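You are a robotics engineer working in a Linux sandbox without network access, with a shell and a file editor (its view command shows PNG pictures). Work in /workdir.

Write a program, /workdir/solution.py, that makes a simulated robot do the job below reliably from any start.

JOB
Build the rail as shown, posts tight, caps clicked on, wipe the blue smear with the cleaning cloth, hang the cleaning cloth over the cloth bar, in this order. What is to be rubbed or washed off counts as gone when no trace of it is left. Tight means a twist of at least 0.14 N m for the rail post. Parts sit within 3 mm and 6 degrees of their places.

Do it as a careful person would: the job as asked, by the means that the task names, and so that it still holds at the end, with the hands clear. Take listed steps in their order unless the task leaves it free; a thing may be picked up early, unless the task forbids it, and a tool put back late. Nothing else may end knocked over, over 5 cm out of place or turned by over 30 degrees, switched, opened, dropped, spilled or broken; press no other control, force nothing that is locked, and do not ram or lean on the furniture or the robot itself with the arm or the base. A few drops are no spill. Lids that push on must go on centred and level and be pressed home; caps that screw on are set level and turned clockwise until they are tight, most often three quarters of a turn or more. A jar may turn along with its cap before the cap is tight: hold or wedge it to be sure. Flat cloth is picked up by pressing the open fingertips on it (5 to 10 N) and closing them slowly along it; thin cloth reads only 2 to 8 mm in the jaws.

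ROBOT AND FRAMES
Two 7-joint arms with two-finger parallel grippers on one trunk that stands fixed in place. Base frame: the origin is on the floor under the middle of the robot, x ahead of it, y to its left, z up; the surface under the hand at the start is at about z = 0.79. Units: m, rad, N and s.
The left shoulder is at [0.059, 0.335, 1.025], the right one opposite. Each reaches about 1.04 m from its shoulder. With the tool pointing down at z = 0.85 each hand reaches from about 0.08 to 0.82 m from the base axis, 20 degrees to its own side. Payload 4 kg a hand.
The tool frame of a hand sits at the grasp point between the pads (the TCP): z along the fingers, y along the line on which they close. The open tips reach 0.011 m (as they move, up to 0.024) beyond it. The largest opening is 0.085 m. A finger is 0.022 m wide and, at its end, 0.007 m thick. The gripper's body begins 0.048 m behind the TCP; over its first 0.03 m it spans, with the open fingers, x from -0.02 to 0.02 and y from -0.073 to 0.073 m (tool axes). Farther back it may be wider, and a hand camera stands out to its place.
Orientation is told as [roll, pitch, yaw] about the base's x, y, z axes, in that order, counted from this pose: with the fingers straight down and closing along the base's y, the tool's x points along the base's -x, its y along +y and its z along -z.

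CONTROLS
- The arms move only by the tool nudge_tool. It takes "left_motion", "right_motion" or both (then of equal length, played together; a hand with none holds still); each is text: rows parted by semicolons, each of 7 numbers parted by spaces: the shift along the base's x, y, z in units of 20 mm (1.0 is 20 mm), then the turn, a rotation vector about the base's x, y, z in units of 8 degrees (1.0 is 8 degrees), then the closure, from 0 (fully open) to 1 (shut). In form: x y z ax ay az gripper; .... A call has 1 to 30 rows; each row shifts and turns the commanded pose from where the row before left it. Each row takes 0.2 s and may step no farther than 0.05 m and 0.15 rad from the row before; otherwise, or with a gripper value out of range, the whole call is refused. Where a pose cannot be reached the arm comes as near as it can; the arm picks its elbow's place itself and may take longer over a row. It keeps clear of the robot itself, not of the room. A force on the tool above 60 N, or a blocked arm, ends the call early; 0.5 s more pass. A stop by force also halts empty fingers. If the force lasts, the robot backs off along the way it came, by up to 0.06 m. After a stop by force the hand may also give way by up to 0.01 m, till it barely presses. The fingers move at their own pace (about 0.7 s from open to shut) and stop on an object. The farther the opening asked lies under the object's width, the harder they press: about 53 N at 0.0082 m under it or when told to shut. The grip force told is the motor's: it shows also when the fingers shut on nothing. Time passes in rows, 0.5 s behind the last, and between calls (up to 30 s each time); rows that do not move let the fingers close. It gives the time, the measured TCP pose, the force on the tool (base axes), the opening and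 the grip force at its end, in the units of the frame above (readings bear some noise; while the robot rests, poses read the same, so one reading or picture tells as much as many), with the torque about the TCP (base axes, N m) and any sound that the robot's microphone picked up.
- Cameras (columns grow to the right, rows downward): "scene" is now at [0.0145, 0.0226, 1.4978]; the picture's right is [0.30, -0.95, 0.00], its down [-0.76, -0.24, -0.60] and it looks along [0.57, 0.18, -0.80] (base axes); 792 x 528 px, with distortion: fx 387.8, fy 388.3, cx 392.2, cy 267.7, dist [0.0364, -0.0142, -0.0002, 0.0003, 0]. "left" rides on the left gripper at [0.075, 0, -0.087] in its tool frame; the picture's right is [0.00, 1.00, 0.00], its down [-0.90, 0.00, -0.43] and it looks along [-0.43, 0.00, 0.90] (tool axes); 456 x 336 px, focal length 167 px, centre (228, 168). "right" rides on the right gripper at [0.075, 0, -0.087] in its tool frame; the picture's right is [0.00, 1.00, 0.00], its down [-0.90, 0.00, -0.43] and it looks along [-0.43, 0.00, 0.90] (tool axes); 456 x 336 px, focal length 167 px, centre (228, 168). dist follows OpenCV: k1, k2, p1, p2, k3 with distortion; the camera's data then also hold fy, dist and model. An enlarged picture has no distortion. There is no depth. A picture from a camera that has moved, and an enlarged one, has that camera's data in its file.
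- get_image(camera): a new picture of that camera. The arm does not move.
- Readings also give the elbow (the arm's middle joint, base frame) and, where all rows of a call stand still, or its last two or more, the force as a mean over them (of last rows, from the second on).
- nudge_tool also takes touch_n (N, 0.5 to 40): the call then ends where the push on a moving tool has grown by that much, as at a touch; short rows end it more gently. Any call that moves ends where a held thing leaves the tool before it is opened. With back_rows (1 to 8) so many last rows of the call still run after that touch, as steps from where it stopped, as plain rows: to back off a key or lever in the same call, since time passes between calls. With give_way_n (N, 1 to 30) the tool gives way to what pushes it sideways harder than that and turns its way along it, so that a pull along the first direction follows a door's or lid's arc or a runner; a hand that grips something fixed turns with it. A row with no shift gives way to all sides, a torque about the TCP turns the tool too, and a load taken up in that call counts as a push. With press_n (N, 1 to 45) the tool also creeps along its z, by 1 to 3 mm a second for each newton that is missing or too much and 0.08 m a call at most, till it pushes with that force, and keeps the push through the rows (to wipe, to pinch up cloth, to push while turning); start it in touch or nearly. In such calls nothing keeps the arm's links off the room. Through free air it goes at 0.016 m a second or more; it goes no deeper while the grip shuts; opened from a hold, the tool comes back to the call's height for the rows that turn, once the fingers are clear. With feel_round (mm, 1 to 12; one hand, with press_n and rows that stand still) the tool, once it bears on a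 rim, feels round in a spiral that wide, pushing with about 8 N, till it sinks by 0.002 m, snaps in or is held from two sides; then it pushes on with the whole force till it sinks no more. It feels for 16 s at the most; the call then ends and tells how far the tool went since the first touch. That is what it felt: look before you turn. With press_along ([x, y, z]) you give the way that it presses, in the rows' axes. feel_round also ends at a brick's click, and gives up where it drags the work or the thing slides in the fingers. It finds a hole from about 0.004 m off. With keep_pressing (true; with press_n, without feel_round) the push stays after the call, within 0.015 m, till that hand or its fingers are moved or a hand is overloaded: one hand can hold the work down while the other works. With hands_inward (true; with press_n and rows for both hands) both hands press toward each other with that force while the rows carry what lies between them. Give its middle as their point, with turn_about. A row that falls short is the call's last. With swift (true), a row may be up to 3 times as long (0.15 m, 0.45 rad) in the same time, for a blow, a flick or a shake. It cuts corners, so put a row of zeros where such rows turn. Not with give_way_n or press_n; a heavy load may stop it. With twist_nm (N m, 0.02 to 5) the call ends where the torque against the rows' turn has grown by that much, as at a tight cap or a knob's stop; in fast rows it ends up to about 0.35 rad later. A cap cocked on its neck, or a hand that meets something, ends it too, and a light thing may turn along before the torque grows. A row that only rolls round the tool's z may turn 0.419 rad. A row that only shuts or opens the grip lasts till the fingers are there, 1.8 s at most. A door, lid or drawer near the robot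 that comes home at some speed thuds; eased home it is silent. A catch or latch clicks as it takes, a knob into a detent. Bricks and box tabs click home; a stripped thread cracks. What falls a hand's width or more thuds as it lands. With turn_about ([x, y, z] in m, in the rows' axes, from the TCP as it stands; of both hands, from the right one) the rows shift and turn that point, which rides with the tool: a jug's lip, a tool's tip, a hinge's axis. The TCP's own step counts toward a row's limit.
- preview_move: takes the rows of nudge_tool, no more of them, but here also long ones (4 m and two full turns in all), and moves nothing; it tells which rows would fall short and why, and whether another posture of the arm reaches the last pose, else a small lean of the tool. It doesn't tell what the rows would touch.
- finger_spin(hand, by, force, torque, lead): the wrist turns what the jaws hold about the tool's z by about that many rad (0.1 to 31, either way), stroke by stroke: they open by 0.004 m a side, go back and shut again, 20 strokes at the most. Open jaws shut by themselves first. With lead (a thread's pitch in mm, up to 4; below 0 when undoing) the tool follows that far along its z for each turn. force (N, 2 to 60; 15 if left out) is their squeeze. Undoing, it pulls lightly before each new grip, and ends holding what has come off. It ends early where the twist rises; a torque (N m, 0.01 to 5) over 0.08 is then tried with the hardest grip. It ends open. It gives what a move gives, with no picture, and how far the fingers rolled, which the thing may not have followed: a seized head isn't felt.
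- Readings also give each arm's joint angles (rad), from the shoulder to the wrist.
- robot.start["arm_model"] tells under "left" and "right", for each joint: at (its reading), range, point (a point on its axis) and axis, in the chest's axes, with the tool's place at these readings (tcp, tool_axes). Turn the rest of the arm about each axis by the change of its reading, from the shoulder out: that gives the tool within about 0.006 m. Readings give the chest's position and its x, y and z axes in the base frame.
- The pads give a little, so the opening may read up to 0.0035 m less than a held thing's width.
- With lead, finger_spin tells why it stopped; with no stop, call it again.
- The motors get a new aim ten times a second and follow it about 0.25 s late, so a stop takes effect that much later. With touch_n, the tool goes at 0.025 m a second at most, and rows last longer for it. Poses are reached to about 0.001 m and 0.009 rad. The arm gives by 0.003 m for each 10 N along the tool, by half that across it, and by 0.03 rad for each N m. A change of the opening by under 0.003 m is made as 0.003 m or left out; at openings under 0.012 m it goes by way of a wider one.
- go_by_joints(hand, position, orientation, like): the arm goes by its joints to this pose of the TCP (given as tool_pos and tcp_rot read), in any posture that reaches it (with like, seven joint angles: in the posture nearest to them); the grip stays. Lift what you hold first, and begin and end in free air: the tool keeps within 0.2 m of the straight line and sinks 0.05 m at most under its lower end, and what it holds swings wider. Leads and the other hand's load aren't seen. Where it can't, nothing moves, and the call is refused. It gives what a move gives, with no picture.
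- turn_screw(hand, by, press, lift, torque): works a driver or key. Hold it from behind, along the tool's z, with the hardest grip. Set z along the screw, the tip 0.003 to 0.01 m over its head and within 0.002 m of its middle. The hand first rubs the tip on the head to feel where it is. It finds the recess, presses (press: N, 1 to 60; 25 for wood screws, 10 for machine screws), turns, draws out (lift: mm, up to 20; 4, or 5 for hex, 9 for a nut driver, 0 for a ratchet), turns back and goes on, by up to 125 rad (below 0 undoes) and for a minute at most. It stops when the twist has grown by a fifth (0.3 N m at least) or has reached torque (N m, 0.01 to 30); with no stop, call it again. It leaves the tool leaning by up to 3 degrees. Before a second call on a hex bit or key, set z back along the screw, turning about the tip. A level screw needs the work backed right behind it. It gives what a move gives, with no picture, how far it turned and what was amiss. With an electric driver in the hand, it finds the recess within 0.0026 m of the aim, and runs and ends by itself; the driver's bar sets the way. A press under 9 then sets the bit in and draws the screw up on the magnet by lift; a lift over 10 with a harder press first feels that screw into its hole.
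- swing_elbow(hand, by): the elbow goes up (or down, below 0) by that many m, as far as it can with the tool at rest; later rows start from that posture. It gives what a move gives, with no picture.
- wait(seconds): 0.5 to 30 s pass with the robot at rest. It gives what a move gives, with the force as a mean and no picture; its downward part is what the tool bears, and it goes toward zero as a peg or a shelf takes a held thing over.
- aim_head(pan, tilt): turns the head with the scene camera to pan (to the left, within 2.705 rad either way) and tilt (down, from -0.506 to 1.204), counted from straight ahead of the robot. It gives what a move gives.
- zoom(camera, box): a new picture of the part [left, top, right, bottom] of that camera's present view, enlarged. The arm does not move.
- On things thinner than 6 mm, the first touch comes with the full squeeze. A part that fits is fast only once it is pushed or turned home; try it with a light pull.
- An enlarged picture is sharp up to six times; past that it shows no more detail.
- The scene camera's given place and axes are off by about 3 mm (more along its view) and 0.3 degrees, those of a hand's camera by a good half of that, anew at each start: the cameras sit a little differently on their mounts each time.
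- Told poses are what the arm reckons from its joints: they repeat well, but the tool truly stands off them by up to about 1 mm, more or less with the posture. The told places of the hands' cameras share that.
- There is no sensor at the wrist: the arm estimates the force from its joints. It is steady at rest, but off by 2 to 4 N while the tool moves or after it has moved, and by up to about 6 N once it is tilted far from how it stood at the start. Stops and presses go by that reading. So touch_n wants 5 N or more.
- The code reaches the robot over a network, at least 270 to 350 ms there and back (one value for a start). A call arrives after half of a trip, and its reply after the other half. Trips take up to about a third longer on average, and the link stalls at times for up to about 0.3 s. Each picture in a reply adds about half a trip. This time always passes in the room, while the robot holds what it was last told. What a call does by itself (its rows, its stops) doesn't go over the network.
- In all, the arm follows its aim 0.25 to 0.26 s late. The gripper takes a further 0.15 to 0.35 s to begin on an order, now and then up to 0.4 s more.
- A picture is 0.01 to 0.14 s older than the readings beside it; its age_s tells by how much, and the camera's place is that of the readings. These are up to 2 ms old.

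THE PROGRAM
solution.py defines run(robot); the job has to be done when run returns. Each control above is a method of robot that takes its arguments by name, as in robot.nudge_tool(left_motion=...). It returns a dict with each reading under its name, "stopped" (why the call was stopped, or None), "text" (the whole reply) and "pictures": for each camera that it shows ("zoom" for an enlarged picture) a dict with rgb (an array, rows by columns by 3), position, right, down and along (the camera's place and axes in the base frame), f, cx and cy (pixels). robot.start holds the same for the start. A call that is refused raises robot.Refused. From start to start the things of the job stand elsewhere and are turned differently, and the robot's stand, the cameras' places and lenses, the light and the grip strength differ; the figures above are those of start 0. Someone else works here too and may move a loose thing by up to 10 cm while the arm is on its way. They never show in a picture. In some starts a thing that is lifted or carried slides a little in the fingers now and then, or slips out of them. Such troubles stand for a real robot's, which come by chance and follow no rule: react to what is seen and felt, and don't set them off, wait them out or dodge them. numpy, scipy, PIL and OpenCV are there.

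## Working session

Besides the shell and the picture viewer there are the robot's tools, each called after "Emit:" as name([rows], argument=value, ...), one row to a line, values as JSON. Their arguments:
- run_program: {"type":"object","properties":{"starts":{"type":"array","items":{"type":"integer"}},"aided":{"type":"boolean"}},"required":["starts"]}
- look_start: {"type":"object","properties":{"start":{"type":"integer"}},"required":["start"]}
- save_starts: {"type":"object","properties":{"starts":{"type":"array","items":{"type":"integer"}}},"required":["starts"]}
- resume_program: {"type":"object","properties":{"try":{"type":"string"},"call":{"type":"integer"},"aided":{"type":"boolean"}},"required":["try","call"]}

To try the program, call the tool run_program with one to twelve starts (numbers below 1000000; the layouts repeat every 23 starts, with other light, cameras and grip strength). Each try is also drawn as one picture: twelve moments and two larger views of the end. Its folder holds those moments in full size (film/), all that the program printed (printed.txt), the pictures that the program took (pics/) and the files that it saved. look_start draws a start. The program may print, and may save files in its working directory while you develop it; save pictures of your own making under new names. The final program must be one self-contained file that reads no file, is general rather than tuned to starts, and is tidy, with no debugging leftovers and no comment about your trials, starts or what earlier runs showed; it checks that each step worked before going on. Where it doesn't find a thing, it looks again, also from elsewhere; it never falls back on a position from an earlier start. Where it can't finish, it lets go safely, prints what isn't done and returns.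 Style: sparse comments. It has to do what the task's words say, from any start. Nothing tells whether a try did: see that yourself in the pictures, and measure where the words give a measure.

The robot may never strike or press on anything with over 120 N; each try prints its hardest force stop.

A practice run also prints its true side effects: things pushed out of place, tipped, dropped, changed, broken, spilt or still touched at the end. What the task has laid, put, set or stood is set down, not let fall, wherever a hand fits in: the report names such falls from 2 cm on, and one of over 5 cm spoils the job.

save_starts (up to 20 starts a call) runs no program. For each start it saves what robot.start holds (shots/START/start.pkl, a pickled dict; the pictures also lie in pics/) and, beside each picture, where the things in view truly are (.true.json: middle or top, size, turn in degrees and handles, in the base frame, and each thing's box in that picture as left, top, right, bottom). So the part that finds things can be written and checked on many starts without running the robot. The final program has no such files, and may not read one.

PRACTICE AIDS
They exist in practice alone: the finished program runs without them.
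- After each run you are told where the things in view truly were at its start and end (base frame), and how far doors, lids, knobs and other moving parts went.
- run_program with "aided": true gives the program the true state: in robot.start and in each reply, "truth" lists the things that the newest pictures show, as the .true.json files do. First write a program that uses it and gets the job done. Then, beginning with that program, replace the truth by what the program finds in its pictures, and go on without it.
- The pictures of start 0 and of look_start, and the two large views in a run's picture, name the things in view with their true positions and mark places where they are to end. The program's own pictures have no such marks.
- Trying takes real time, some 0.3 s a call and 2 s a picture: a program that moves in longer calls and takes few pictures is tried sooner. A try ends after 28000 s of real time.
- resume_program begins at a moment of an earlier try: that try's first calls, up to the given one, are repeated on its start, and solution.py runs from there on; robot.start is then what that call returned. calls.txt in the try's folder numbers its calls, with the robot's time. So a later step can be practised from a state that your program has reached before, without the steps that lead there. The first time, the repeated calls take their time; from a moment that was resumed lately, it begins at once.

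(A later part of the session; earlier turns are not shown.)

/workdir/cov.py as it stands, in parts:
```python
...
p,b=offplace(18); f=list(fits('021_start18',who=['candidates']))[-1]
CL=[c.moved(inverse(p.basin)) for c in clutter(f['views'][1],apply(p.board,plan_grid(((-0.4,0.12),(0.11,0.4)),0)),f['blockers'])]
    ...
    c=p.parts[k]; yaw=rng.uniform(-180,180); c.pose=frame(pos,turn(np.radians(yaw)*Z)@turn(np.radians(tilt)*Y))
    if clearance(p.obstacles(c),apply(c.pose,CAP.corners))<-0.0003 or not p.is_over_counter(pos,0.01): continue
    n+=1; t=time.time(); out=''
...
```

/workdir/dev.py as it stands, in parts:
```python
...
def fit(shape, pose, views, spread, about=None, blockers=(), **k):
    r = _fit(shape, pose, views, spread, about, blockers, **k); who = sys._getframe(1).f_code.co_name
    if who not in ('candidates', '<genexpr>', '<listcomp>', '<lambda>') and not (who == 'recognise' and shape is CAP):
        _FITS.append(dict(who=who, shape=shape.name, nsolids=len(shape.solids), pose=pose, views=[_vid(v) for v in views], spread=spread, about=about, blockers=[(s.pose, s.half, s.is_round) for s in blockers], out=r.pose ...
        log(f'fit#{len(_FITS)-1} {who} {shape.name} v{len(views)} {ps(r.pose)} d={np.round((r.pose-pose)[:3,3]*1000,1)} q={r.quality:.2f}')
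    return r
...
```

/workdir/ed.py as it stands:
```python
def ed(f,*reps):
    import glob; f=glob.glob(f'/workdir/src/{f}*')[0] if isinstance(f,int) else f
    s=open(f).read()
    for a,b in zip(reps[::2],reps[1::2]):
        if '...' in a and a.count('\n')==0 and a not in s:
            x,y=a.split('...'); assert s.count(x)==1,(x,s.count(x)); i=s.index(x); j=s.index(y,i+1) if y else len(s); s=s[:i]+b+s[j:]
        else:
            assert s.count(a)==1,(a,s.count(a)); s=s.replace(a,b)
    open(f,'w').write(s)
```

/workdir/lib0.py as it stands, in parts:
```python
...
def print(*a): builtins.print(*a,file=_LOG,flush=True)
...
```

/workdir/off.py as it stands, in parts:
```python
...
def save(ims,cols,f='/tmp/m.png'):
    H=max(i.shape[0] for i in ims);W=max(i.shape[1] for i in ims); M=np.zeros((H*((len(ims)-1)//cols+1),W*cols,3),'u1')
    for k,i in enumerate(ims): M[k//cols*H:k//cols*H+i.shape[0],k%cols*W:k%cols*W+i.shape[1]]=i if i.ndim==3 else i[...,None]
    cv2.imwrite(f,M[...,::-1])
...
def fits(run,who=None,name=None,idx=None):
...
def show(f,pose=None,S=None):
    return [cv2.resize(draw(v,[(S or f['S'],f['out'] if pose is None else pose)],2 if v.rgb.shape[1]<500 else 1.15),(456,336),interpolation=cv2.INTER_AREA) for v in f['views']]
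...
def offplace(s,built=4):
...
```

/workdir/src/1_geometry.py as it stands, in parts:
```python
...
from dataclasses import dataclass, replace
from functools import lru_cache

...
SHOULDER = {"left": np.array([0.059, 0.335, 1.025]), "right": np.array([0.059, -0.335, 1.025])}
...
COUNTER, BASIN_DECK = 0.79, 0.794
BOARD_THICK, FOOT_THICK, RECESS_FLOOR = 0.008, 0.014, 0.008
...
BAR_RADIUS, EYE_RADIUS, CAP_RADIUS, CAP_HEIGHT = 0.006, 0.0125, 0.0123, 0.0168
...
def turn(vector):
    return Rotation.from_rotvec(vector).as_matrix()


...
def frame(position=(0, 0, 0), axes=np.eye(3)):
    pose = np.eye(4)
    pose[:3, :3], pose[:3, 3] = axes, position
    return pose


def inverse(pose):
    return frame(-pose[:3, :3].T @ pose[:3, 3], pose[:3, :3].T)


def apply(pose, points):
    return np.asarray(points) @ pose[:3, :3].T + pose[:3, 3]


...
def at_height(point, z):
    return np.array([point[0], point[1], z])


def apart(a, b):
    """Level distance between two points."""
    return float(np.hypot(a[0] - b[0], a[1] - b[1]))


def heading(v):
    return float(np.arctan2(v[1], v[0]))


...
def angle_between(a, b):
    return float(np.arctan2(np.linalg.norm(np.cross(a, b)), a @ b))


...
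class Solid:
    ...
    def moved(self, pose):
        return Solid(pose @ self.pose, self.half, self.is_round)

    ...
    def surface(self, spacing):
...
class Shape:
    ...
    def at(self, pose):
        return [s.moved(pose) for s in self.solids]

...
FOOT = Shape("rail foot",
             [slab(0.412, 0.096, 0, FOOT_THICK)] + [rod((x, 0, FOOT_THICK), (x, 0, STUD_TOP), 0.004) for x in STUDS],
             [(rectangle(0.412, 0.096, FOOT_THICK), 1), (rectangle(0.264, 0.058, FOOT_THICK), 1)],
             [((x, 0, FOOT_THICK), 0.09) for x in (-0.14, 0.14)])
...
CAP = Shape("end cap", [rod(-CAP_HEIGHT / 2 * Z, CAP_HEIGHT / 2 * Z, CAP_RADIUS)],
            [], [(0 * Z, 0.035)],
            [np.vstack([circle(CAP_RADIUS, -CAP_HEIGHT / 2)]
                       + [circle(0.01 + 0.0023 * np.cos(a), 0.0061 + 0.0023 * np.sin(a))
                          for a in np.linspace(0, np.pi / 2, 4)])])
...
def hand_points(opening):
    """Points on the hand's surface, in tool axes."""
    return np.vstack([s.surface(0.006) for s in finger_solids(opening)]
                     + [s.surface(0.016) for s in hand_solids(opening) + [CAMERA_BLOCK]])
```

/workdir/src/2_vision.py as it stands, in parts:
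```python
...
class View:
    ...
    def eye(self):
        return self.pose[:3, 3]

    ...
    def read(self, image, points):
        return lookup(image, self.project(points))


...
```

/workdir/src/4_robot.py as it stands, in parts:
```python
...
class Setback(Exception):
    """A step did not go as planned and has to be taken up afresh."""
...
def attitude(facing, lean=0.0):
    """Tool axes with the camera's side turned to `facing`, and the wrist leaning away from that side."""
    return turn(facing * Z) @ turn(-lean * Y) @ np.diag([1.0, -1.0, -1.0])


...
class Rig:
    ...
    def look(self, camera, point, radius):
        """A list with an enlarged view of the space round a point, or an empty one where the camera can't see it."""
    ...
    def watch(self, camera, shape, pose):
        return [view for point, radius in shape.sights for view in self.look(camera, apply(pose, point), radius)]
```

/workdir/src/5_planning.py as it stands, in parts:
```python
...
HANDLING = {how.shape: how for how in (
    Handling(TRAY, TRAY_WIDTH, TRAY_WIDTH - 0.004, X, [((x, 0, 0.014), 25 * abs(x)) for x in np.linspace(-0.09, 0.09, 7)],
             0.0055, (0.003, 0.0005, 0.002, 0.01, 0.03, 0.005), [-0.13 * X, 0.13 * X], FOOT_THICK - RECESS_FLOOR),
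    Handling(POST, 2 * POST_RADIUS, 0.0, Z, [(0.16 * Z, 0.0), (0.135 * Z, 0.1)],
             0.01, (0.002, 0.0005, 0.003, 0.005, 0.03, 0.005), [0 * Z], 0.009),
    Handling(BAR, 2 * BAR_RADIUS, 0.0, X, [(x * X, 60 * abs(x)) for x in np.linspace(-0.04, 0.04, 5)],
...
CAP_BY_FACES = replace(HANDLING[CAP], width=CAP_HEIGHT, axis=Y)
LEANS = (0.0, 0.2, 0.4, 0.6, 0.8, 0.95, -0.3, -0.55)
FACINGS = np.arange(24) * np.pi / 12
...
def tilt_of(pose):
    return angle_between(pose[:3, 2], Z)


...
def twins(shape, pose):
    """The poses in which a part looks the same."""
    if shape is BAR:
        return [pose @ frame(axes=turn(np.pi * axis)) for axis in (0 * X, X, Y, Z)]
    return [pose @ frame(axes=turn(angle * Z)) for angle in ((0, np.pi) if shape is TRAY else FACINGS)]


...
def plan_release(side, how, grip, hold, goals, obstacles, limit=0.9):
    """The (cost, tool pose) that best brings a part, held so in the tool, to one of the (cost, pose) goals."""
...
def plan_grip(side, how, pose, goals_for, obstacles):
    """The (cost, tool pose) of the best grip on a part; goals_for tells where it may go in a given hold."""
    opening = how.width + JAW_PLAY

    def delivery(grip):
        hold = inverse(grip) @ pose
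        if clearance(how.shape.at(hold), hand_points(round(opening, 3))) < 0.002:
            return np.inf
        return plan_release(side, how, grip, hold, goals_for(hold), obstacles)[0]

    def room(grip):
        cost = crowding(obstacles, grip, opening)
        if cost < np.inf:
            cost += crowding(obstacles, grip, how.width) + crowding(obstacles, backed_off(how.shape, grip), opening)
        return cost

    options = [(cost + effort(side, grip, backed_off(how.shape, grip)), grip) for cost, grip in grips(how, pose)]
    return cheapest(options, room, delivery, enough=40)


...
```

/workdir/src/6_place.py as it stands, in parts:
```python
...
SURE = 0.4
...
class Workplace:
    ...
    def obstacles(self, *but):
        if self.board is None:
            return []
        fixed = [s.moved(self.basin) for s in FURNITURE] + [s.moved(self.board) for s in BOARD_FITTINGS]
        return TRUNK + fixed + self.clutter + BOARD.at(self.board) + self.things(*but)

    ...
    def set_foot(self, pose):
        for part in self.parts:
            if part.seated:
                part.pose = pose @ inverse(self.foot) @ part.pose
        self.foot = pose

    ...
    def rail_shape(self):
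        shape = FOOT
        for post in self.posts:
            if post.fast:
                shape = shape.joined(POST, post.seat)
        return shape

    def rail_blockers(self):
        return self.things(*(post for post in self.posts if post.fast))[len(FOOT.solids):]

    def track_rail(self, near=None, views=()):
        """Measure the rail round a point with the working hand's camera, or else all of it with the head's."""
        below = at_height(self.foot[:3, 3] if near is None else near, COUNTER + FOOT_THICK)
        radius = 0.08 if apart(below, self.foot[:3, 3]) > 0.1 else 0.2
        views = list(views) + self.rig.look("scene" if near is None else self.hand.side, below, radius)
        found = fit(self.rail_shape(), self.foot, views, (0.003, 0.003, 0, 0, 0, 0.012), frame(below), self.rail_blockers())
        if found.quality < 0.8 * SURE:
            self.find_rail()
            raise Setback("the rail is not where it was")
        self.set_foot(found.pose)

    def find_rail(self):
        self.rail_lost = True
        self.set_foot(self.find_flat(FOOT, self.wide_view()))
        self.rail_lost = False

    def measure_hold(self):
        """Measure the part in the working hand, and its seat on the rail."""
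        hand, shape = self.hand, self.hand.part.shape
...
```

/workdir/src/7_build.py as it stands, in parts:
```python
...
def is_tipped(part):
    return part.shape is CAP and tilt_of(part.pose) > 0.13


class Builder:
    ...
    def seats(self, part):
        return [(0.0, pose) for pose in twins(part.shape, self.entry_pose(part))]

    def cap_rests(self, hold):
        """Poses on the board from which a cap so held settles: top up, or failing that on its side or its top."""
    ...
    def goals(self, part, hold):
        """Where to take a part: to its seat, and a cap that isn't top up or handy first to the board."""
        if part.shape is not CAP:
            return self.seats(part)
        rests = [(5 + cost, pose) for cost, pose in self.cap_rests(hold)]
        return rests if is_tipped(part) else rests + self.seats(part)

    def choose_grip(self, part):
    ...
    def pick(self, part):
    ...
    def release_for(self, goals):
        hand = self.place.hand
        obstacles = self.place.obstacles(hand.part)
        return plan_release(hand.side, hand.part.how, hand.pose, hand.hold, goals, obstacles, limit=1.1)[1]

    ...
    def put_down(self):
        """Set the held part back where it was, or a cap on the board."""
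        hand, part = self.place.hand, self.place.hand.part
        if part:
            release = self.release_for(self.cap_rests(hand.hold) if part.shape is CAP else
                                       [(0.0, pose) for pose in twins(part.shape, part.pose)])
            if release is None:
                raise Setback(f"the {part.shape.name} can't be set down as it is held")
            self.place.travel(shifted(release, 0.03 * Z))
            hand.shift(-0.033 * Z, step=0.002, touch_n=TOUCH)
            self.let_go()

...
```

```bash
cd /workdir && grep -h "recognise end cap" runs/02[01]_*/log.txt | awk '{print $(NF-1), $NF}' | tr -d ')' | awk '{split($2,a,"="); if(a[2]>0.4) printf "%s ", $1}'; echo; python3 - <<'EOF'
from ed import ed
s=open('/workdir/cov.py').read()
i=s.index("    try:\n")
s=s[:i]+'''    try:
        for it in range(6):
            side,how,g=b.choose_grip(c); hold=inverse(g)@c.pose; r=plan_release(side,how,g,hold,b.goals(c,hold),p.obstacles(c),limit=1.1)
            e=r[1]@hold; out+=f" | {side[0]} w{how.width*1000:.0f} l{180-np.degrees(tilt_of(g)):.0f} h{hold[2,3]*1000:.0f} -> t{np.degrees(tilt_of(e)):.0f} y{np.degrees(heading(e[:3,2])):.0f}"
            if e[2,3]>0.9: out+=' SEAT'; break
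            rest=min((0,np.pi/2,np.pi),key=lambda a:abs(a-tilt_of(e)))
            c.pose=frame(at_height(e[:3,3],COUNTER+BOARD_THICK+(CAP_RADIUS if rest==np.pi/2 else CAP_HEIGHT/2)),turn(heading(e[:3,2])*Z)@turn(rest*Y))
    except Setback as e: out+=' NO GRIP'
    print(head,out,f'{time.time()-t:.0f}s',flush=True)
'''
s=s.replace("apply(c.pose,CAP.corners))<-0.0003","CAP.at(c.pose)[0].surface(0.003))<-0.0003")
open('/workdir/cov.py','w').write(s)
EOF
(OMP_NUM_THREADS=1 timeout 500 python3 cov.py 3 22 > /tmp/c1 & OMP_NUM_THREADS=1 timeout 500 python3 cov.py 4 22 > /tmp/c2; wait); cat /tmp/c1 /tmp/c2 | wc -l; cat /tmp/c1 /tmp/c2 | awk -F'|' 'NF>3 || !/SEAT/'
```

```text
26.4 0.6 0.7 85.3 5.1 0.8 0.2 0.5 0.7 1.3 1.0 26.9 0.5 0.9 0.9 0.8 1.2 0.7 0.7 0.7 0.8 1.0 0.7 0.9 0.7 0.7 0.6 0.8 0.8 0.7 0.5 0.8 0.6 0.8 0.6 0.6 0.8 0.6 0.8 179.2 179.4 86.7 0.5 27.3 0.3 25.2 0.4 26.9 0.5 0.6 0.7 0.7 22.2 0.8 1.6 0.3 26.6 0.8 0.4 89.3 85.4 86.3 85.5 86.3 85.4 86.3 85.3 86.4 85.5 86.3 85.4 86.3 85.5 86.3 85.4 86.4 85.6 86.4 85.4 86.3 85.4 86.3 85.4 0.5 24.4 2.9 0.2 25.0 0.6 0.9 0.5 0.4 0.4 0.1 0.1 0.1 0.1 0.2 0.7 0.2 0.0 0.2 0.5 0.2 0.3 0.3 0.5 0.3 0.5 0.2 0.5 0.1 0.5 1.1 26.7 0.8 
44
18 k4 b[-48.  62.] w[512. 458.] yaw -146 tilt 0  | l w25 l0 h18 -> t0 y0 | l w25 l0 h18 -> t0 y0 | l w25 l0 h18 -> t0 y0 | l w25 l0 h18 -> t0 y0 | l w25 l0 h18 -> t0 y0 | l w25 l0 h18 -> t0 y0 15s
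7 k4 b[244.  45.] w[495. 216.] yaw -139 tilt 90  | l w25 l32 h20 -> t90 y-137 | l w25 l0 h18 -> t90 y-150 | l w25 l0 h18 -> t90 y-150 | l w25 l0 h18 -> t90 y-150 | l w25 l0 h18 -> t90 y-150 | l w25 l0 h18 -> t90 y-150 37s
10 k4 b[-100.   76.] w[513. 459.] yaw 86 tilt 90  | l w25 l0 h18 -> t36 y120 | l w25 l0 h18 -> t0 y0 | l w25 l0 h18 -> t0 y0 | l w25 l0 h18 -> t0 y0 | l w25 l0 h18 -> t0 y0 | l w25 l0 h18 -> t0 y0 18s
21 k4 b[-87.  59.] w[456. 501.] yaw 141 tilt 180  | l w25 l0 h18 -> t180 y126 | l w25 l0 h18 -> t180 y126 | l w25 l0 h18 -> t180 y126 | l w25 l0 h18 -> t180 y126 | l w25 l0 h18 -> t180 y126 | l w25 l0 h18 -> t180 y126 29s
22 k5 b[-64.  92.] w[581. 525.] yaw -38 tilt 180  | l w25 l0 h18 -> t180 y-38 | l w25 l0 h18 -> t180 y-38 | l w25 l0 h18 -> t180 y-38 | l w25 l0 h18 -> t180 y-38 | l w25 l0 h18 -> t180 y-38 | l w25 l0 h18 -> t180 y-38 20s
20 k4 b[-32.  76.] w[526. 442.] yaw 134 tilt 0  | l w25 l0 h18 -> t0 y0 | l w25 l0 h18 -> t0 y0 | l w25 l0 h18 -> t0 y0 | l w25 l0 h18 -> t0 y0 | l w25 l0 h18 -> t0 y0 | l w25 l0 h18 -> t0 y0 15s
3 k4 b[30. 82.] w[541. 329.] yaw -109 tilt 90  | l w25 l34 h18 -> t24 y-120 | l w25 l0 h18 -> t0 y0 | l w25 l0 h18 -> t0 y0 | l w25 l0 h18 -> t0 y0 | l w25 l0 h18 -> t0 y0 | l w25 l0 h18 -> t0 y0 20s
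18 k4 b[-57.  58.] w[508. 467.] yaw 152 tilt 90  | l w25 l32 h18 -> t4 y120 | l w25 l0 h18 -> t0 y0 | l w25 l0 h18 -> t0 y0 | l w25 l0 h18 -> t0 y0 | l w25 l0 h18 -> t0 y0 | l w25 l0 h18 -> t0 y0 18s
10 k4 b[-52. 140.] w[578. 412.] yaw 45 tilt 180  | l w25 l0 h18 -> t180 y45 | l w25 l0 h18 -> t180 y45 | l w25 l0 h18 -> t180 y45 | l w25 l0 h18 -> t180 y45 | l w25 l0 h18 -> t180 y45 | l w25 l0 h18 -> t180 y45 27s
11 k4 b[-86. 160.] w[548. 397.] yaw 167 tilt 90  | l w25 l0 h18 -> t90 y163 | l w25 l17 h18 -> t90 y180 | l w25 l17 h18 -> t90 y-180 | l w25 l17 h18 -> t90 y-180 | l w25 l17 h18 -> t90 y-180 | l w25 l17 h18 -> t90 y-180 52s
21 k4 b[78. 30.] w[430. 335.] yaw -173 tilt 90  | l w25 l0 h18 -> t90 y-150 | l w25 l17 h18 -> t90 y-150 | l w25 l17 h18 -> t90 y-150 | l w25 l17 h18 -> t90 y-150 | l w25 l17 h18 -> t90 y-150 | l w25 l17 h18 -> t90 y-150 56s
0 k5 b[ 71. 148.] w[548. 439.] yaw 115 tilt 180  | l w25 l0 h18 -> t180 y130 | l w25 l0 h18 -> t180 y130 | l w25 l0 h18 -> t180 y130 | l w25 l0 h18 -> t180 y130 | l w25 l0 h18 -> t180 y130 | l w25 l0 h18 -> t180 y130 19s
10 k4 b[-188.  158.] w[594. 548.] yaw -21 tilt 90  | l w25 l0 h18 -> t36 y120 | l w25 l0 h18 -> t0 y0 | l w25 l0 h18 -> t0 y0 | l w25 l0 h18 -> t0 y0 | l w25 l0 h18 -> t0 y0 | l w25 l0 h18 -> t0 y0 18s
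16 k5 b[-191.  164.] w[642. 651.] yaw 39 tilt 90  | l w17 l0 h18 -> t90 y30 | l w25 l32 h18 -> t4 y120 | l w25 l0 h18 -> t0 y0 SEAT 11s
6 k4 b[220.  71.] w[521. 140.] yaw 16 tilt 180  | l w25 l32 h20 -> t94 y120 | l w25 l23 h18 -> t36 y90 | l w25 l0 h18 -> t0 y0 | l w25 l0 h18 -> t0 y0 | l w25 l0 h18 -> t0 y0 | l w25 l0 h18 -> t0 y0 27s
7 k5 b[ 87. -72.] w[378. 373.] yaw 174 tilt 90  | l w17 l32 h20 -> t90 y150 | l w25 l32 h18 -> t4 y120 | l w25 l0 h18 -> t0 y0 SEAT 14s
21 k4 b[ 21. 137.] w[536. 393.] yaw 39 tilt 180  | l w25 l0 h18 -> t180 y39 | l w25 l0 h18 -> t180 y39 | l w25 l0 h18 -> t180 y39 | l w25 l0 h18 -> t180 y39 | l w25 l0 h18 -> t180 y39 | l w25 l0 h18 -> t180 y39 31s
11 k4 b[182.  -6.] w[378. 132.] yaw -99 tilt 90  | l w25 l32 h18 -> t90 y-120 | l w25 l23 h18 -> t36 y-120 | l w25 l0 h18 -> t0 y0 | l w25 l0 h18 -> t0 y0 | l w25 l0 h18 -> t0 y0 | l w25 l0 h18 -> t0 y0 32s
18 k5 b[-113.   77.] w[527. 523.] yaw -50 tilt 180  | l w25 l0 h18 -> t180 y-65 | l w25 l0 h18 -> t180 y-65 | l w25 l0 h18 -> t180 y-65 | l w25 l0 h18 -> t180 y-65 | l w25 l0 h18 -> t180 y-65 | l w25 l0 h18 -> t180 y-65 26s
14 k4 b[-95.  22.] w[359. 455.] yaw -69 tilt 180  | l w25 l0 h18 -> t180 y-69 | l w25 l0 h18 -> t180 y-69 | l w25 l0 h18 -> t180 y-69 | l w25 l0 h18 -> t180 y-69 | l w25 l0 h18 -> t180 y-69 | l w25 l0 h18 -> t180 y-69 31s
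7 k4 b[101. -34.] w[416. 359.] yaw 116 tilt 90  | l w17 l0 h18 -> t90 y150 | l w25 l32 h18 -> t4 y120 | l w25 l11 h18 -> t0 y-55 SEAT 15s
17 k4 b[-160.    8.] w[492. 670.] yaw 89 tilt 90  | l w25 l17 h18 -> t90 y90 | l w25 l17 h18 -> t18 y120 | l w25 l11 h18 -> t0 y-140 SEAT 10s
14 k5 b[-114.   40.] w[377. 474.] yaw 48 tilt 180  | l w25 l0 h18 -> t180 y33 | l w25 l0 h18 -> t180 y33 | l w25 l0 h18 -> t180 y33 | l w25 l0 h18 -> t180 y33 | l w25 l0 h18 -> t180 y33 | l w25 l0 h18 -> t180 y33 30s
21 k4 b[131.  73.] w[474. 282.] yaw 119 tilt 180  | l w25 l32 h22 -> t94 y120 | l w25 l23 h18 -> t36 y90 | l w25 l11 h18 -> t0 y1 SEAT 17s
```

```bash
cd /workdir && python3 - <<'EOF'
from ed import ed
ed(7,"# The tilts at which...def is_tipped",'''# The tilts at which a cap comes to rest, best first, and from how far off it settles there.
CAP_RESTS = ((0.0, 0.7), (np.pi / 2, 0.2), (np.pi, 0.3))


''',"    def cap_rests(...    def pick(",'''    def cap_rests(self, rest, reach, hold):
        """Poses on the open board from which a cap so held settles at the tilt `rest`."""
        rests = []
        for lean in LEANS:
            up = attitude(0, lean)[2]
            miss = abs(angle_between(up, hold[:3, 2]) - rest)
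            if miss > reach:
                continue
            lowest = min((apply(hold, CAP.corners) @ up).min(), (hand_points(2 * CAP_RADIUS) @ up).min() - 0.0015)
            for x, facing in itertools.product((-0.05, 0.0, 0.04, 0.15), FACINGS[::2]):
                pose = frame(apply(self.place.board, (x, 0, BOARD_THICK - lowest)), attitude(facing, lean)) @ hold
                rests.append((3 * miss + 40 * x ** 2, pose))
        return rests

    def choose_grip(self, part):
        """A grip that takes a part to its seat; failing that, one that leaves a cap handier or more nearly top up."""
        aims = [] if is_tipped(part) else [lambda hold: self.seats(part)]
        aims += [partial(self.cap_rests, *rest) for rest in CAP_RESTS if part.shape is CAP]
        on_its_side = part.shape is CAP and abs(tilt_of(part.pose) - np.pi / 2) < 0.3
        ways, obstacles = [HANDLING[part.shape]] + [CAP_BY_FACES] * on_its_side, self.place.obstacles(part)
        for aim, how, side in itertools.product(aims, ways, SHOULDER):
            grip = plan_grip(side, how, part.pose, aim, obstacles)
            if grip is not None:
                return side, how, grip
        raise Setback(f"no hand can get a grip on the {part.shape.name}")

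''','''            release = self.release_for(self.cap_rests(hand.hold) if part.shape is CAP else
                                       [(0.0, pose) for pose in twins(part.shape, part.pose)])
''','''            rests = [(0.0, pose) for pose in twins(part.shape, part.pose)]
            if part.shape is CAP:
                rests = [(20 * rest + cost, pose) for rest, reach in CAP_RESTS
                         for cost, pose in self.cap_rests(rest, reach, hand.hold)]
            release = self.release_for(rests)
''')
ed(1,"import lru_cache","import lru_cache, partial")
ed(5,'"""The (cost, tool pose) of the best grip','"""The tool pose of the best grip',"delivery, enough=40)","delivery, enough=40)[1]")
s=open('cov.py').read().replace("b.goals(c,hold)","goals(b,c,hold)").replace("rng=","goals=lambda b,c,hold:([] if is_tipped(c) else b.seats(c))+[(20+20*r+k,q) for r,w in CAP_RESTS for k,q in b.cap_rests(r,w,hold)]\nrng=",1)
open('cov.py','w').write(s)
open('/tmp/b.py','w').write(s[:s.index('rng=')]+'''
for s in map(int,sys.argv[1:]):
    p,b=offplace(s,4); p.clutter=[c.moved(p.basin) for c in CL]; c=p.parts[4]; out=''
    for yaw in range(-180,180,30):
        c.pose=frame(apply(p.board,(0,0,BOARD_THICK+CAP_RADIUS)),turn(np.radians(yaw)*Z)@turn(np.pi/2*Y))
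        g=plan_grip('left',HANDLING[CAP],c.pose,partial(b.cap_rests,0,0.7),p.obstacles(c))
        if g is None: out+='   -'
        else:
            hold=inverse(g)@c.pose; r=plan_release('left',HANDLING[CAP],g,hold,b.cap_rests(0,0.7,hold),p.obstacles(c)); out+='%4.0f'%np.degrees(tilt_of(r[1]@hold))
    c.pose=frame(apply(p.board,(0,0,BOARD_THICK+CAP_HEIGHT/2)),turn(np.pi*Y))
    g=plan_grip('left',HANDLING[CAP],c.pose,partial(b.cap_rests,np.pi/2,0.2),p.obstacles(c))
    print('%2d'%s,np.round(p.board[:2,3],2),out,'upside-down:',g is not None,flush=True)
''')
EOF
(OMP_NUM_THREADS=1 timeout 500 python3 /tmp/b.py 0 3 6 7 11 14 > /tmp/c1 & OMP_NUM_THREADS=1 timeout 500 python3 /tmp/b.py 15 17 18 21 22 2 > /tmp/c2; wait); cat /tmp/c1 /tmp/c2
```

```text
 0 [0.4  0.51]   36  39  36   4   4   4   4   4  18  18  18   4 upside-down: True
 3 [0.46 0.36]   39  39   4   4   4   4   4   4   4  18  36   4 upside-down: True
 6 [0.45 0.36]   39  39   4   4   4   4   4   4  18  18  36  36 upside-down: True
 7 [0.45 0.46]   39  39   4   4   4   4   4   4  18  18  18   4 upside-down: True
11 [0.39 0.31]   39  39  36  36  36  36  36  36  36  36  36  32 upside-down: True
14 [0.34 0.36]    -   -  39  36  24  24  36  36  36  36  39   - upside-down: False
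15 [0.34 0.46]    -   -  39  36  13  13  13  13  27  36  36  36 upside-down: False
17 [0.49 0.51]    4  18   4   4   4   4   4   4   4  18  18   4 upside-down: True
18 [0.45 0.41]   39  39   4   4   4   4   4   4  18  18  36   4 upside-down: True
21 [0.4  0.41]   39  36  36   4   4   4   4   4  18  18  36  36 upside-down: True
22 [0.49 0.46]   18  29   4   4   4   4   4   4   4  18  18   4 upside-down: True
 2 [0.4  0.36]   39  39  36  36  36  13  13  13  27  36  36  39 upside-down: True
```

```bash
cd /workdir && python3 - <<'EOF'
from ed import ed
ed(7,"            for x, facing in itertools.product((-0.05, 0.0, 0.04, 0.15), FACINGS[::2]):...        return rests",'''            for (x, y), facing in itertools.product(OPEN_SPOTS, FACINGS[::2]):
                pose = frame(apply(self.place.board, (x, y, BOARD_THICK - lowest)), attitude(facing, lean)) @ hold
                awkward = 10 * abs(apart(pose[:3, 3], SHOULDER["left"]) - 0.43) + 40 * x ** 2 + 1 - pose[0, 2]
                rests.append((3 * miss + awkward, pose))
''')
ed(1,"BOARD_FITTINGS = (","OPEN_SPOTS = ((-0.05, 0.045), (0.0, 0.045), (0.0, 0.0), (0.04, -0.01), (0.15, -0.005))\nBOARD_FITTINGS = (")
EOF
(OMP_NUM_THREADS=1 timeout 560 python3 cov.py 3 40 > /tmp/c1 & OMP_NUM_THREADS=1 timeout 560 python3 cov.py 4 40 > /tmp/c2; wait); cat /tmp/c1 /tmp/c2 | wc -l; cat /tmp/c1 /tmp/c2 | awk -F'|' 'NF>4 || !/SEAT/ || / r w/'
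```

```text
80
6 k5 b[224.  93.] w[543. 136.] yaw 23 tilt 0  | r w25 l11 h22 -> t0 y109 SEAT 3s
17 k5 b[-186.  111.] w[593. 700.] yaw 122 tilt 0  NO GRIP 6s
```

```bash
cd /workdir && n=$(grep -n SETBACK runs/021_start10/log.txt | head -1 | cut -d: -f1); ./lg 021_start10 $((n-14)) $((n+8)) 170; echo; n=$(grep -n "SETBACK the jaws" runs/021_start13/log.txt | head -1 | cut -d: -f1); ./lg 021_start13 $((n-18)) $((n+22)) 170; ls runs/021_start7/film
```

```text
[134 178s]  fit#20 pick rail post v2 (500.3 219.4 797.8 yaw -88.6 tilt 0.0) d=[-0.1  0.1 -0. ] q=0.70
[135 183s]  ~ nudge l (496.3 225.0 967.9 yaw -60.2 tilt 145.8) w0.0412 g0.1 {'touch_n': 9.0}
[141 190s]  ~ nudge l (496.2 226.2 1004.2 yaw -60.3 tilt 145.8) w0.0248 g48.9  (x6)
[141 190s] insert rail post
[142 195s]  ~ nudge l (430.5 -301.7 1010.8 yaw -77.7 tilt 145.8) w0.0248 g48.5 
[145 195s]  fit#21 track_rail rail foot v1 (434.9 -118.8 790.0 yaw -91.3 tilt 0.0) d=[0.4 3.8 0. ] q=0.00
[148 195s]  fit#22 find_flat rail foot v2 (434.6 -123.0 789.9 yaw -91.1 tilt 0.1) d=[ 0.1  0.5 -0.1] q=0.46
[150 195s]  fit#23 find_flat rail foot v2 (437.4 -52.8 787.9 yaw -91.1 tilt 0.2) d=[ 1.  -1.2 -2.1] q=0.29
[152 195s]  fit#24 find_flat rail foot v2 (381.5 104.2 783.1 yaw -178.8 tilt 0.1) d=[ 5.1 -6.3 -6.9] q=0.24
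[152 195s]  SETBACK the rail is not where it was
[152 195s] recover
[152 195s] insert rail post
[153 202s]  ~ nudge l (428.8 -300.3 1011.5 yaw -77.7 tilt 145.9) w0.0248 g48.6 
[156 202s]  fit#25 track_rail rail foot v1 (434.9 -122.6 790.0 yaw -91.3 tilt 0.0) d=[ 0.3  0.4 -0. ] q=0.45
[158 202s]  fit#26 measure_hold rail post v4 (430.7 -308.5 837.2 yaw -106.0 tilt 0.1) d=[ 0.3 -0.7 -3. ] q=0.72
[159 206s]  ~ nudge l (428.1 -300.7 997.2 yaw -77.7 tilt 145.9) w0.0248 g48.8 

[360 745s]   fit#65 height_over_seat end cap v2 (339.2 -252.5 1004.8 yaw 0.0 tilt 0.0) d=[-0.4  0.1 -0.4] q=0.87
[360 745s]   -> 0.0004
[360 745s] locate end cap
[360 745s]  inspect end cap (489.5 221.9 806.0 yaw 0.0 tilt 1.8)
[360 745s]   park
[361 749s]    ~ nudge r (418.8 -318.7 1130.0 yaw 2.4 tilt 179.9) w0.0000 g41.8 
[362 753s]    ~ nudge r (478.7 -320.0 1554.4 yaw 1.9 tilt 105.8) w0.0000 g42.6  (x1)
[364 754s]   ~ nudge l (409.1 360.5 1090.2 yaw 4.1 tilt 179.7) w0.0412 g0.0 
[366 758s]   ~ nudge l (489.7 61.5 1090.1 yaw 13.3 tilt 179.4) w0.0412 g0.1  (x1)
[367 758s]   fit#66 recognise end cap v3 (489.7 221.9 807.4 yaw -0.0 tilt 0.7) q=0.80
[367 758s]   -> True
[367 758s] pick end cap
[367 758s]  plan_grip left end cap (489.7 221.9 807.4 yaw 0.0 tilt 0.0)
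[367 758s]   -> [0.0083 (489.7 221.9 825.5 yaw -15.0 tilt 180.0)]
[368 762s]  ~ nudge l (490.1 222.5 875.7 yaw -14.9 tilt 179.4) w0.0412 g0.1 
[369 762s]  fit#67 pick end cap v1 (489.7 222.0 807.4 yaw 0.0 tilt 0.0) d=[-0.1  0.1  0. ] q=0.79
[370 766s]  ~ nudge l (489.7 222.1 825.7 yaw -14.8 tilt 179.8) w0.0409 g0.0 {'touch_n': 9.0}
[371 768s]  ~ nudge l (489.7 222.0 825.8 yaw -14.8 tilt 179.8) w0.0000 g32.5  (x1)
[371 768s]  SETBACK the jaws did not close on the end cap
[371 768s] recover
[372 769s]  ~ nudge l (489.7 222.0 825.8 yaw -14.8 tilt 179.9) w0.0160 g0.0 
[373 771s]  ~ nudge l (489.6 221.9 866.0 yaw -14.8 tilt 179.9) w0.0160 g0.0  (x1)
[373 771s] locate end cap
[373 771s]  inspect end cap (489.7 221.9 807.4 yaw 0.0 tilt 0.0)
[375 774s]   ~ nudge l (489.8 222.1 1090.4 yaw -14.8 tilt 179.9) w0.0160 g0.0 
[377 778s]   ~ nudge l (369.3 430.2 1089.0 yaw 17.0 tilt 179.9) w0.0160 g0.2  (x1)
[378 778s]   fit#68 recognise end cap v3 (484.9 222.7 804.8 yaw 97.8 tilt 96.2) q=0.23
[378 778s]   -> False
[379 780s]  ~ nudge l (402.9 410.3 1100.6 yaw 12.1 tilt 179.4) w0.0160 g0.1 
[383 780s]  candidates end cap [. . . .]
[383 780s]   -> [(468.2 243.9 806.9 yaw 0.0 tilt 1.8) (635.9 -47.4 802.9 yaw 0.0 tilt 1.7)]
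[383 780s]  inspect end cap (468.2 243.9 806.9 yaw 0.0 tilt 1.8)
[385 785s]   ~ nudge l (387.9 382.9 1089.6 yaw 8.4 tilt 179.6) w0.0160 g0.0 
[387 788s]   ~ nudge l (468.8 83.3 1089.9 yaw 14.3 tilt 179.7) w0.0160 g0.1  (x1)
[388 788s]   fit#70 recognise end cap v3 (468.6 243.9 807.4 yaw -0.0 tilt 0.7) q=0.81
[388 788s]   -> True
[388 788s] pick end cap
[388 788s]  plan_grip left end cap (468.6 243.9 807.4 yaw 0.0 tilt 0.0)
[388 788s]   -> [0.1230 (468.6 243.9 825.5 yaw -45.0 tilt 180.0)]
[389 792s]  ~ nudge l (468.6 83.2 1089.6 yaw 14.2 tilt 179.7) w0.0409 g0.1 
[390 796s]  ~ nudge l (468.4 244.4 875.1 yaw -44.9 tilt 179.9) w0.0409 g0.1 
00_0s.png
01_26s.png
02_49s.png
03_84s.png
04_109s.png
05_144s.png
06_183s.png
07_235s.png
08_404s.png
09_601s.png
10_748s.png
11_889s.png
```

```bash
cd /workdir && python3 - <<'EOF'
exec(open('/workdir/off.py').read())
ims=[]
for f in fits('021_start10',idx=[21,25,26]): ims+=show(f)
for n in ('11_889s',): ims.append(cv2.resize(cv2.imread(f'runs/021_start7/film/{n}.png')[...,::-1],(456,336)))
L=list(fits('021_start7',who=['cloth']))
for f in L[-2:]: ims.append(cv2.resize(f['views'][0].rgb,(456,304)))
save(ims,3)
EOF
grep -h "track_rail" runs/021_*/log.txt | awk '{print $NF}' | sort | head -20 | tr '\n' ' '
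```

```text
q=0.00 q=0.35 q=0.35 q=0.37 q=0.37 q=0.40 q=0.43 q=0.44 q=0.44 q=0.45 q=0.46 q=0.46 q=0.47 q=0.48 q=0.48 q=0.48 q=0.48 q=0.48 q=0.49 q=0.49 
```

View /tmp/m.png

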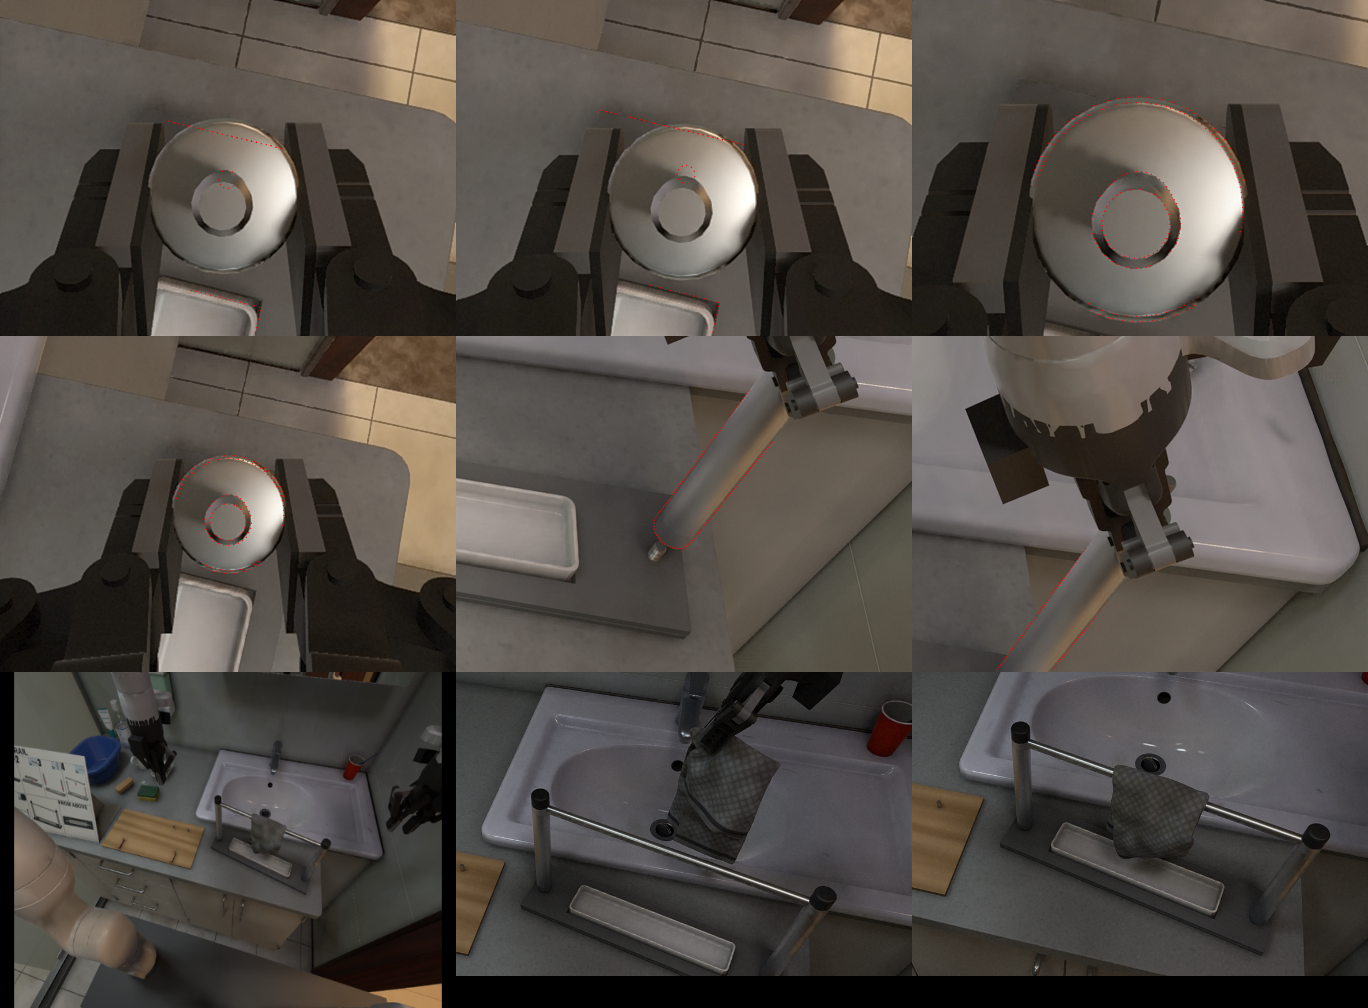

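```bash
cd /workdir && python3 - <<'EOF'
from ed import ed
ed(6,"    def track_rail(...    def find_rail",'''    def track_rail(self, near=None, views=()):
        """Measure the rail round a point with the working hand's camera, and with the head's where that isn't enough."""
        below = at_height(self.foot[:3, 3] if near is None else near, COUNTER + FOOT_THICK)
        if near is not None:
            views = [*views, *self.rig.look(self.hand.side, below, 0.08 if apart(below, self.foot[:3, 3]) > 0.1 else 0.2)]

        def measured(views):
            return fit(self.rail_shape(), self.foot, views, (0.003, 0.003, 0, 0, 0, 0.012), frame(below), self.rail_blockers())

        found = measured(views)
        if found.quality < 1.2 * SURE:
            found = measured([*views, *self.rig.watch("scene", FOOT, self.foot)])
        if found.quality < 0.8 * SURE:
            self.find_rail()
            raise Setback("the rail is not where it was")
        self.set_foot(found.pose)

''')
exec(open('/workdir/off.py').read())
print(fit(FOOT,np.eye(4),(),(0.003, 0.003, 0, 0, 0, 0.012)))
EOF
./mk dev.py
```

```text
Fit(pose=array([[1., 0., 0., 0.],
       [0., 1., 0., 0.],
       [0., 0., 1., 0.],
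       [0., 0., 0., 1.]]), quality=0.0, support=0.0, evidence=0.0)
1809 solution.py
```

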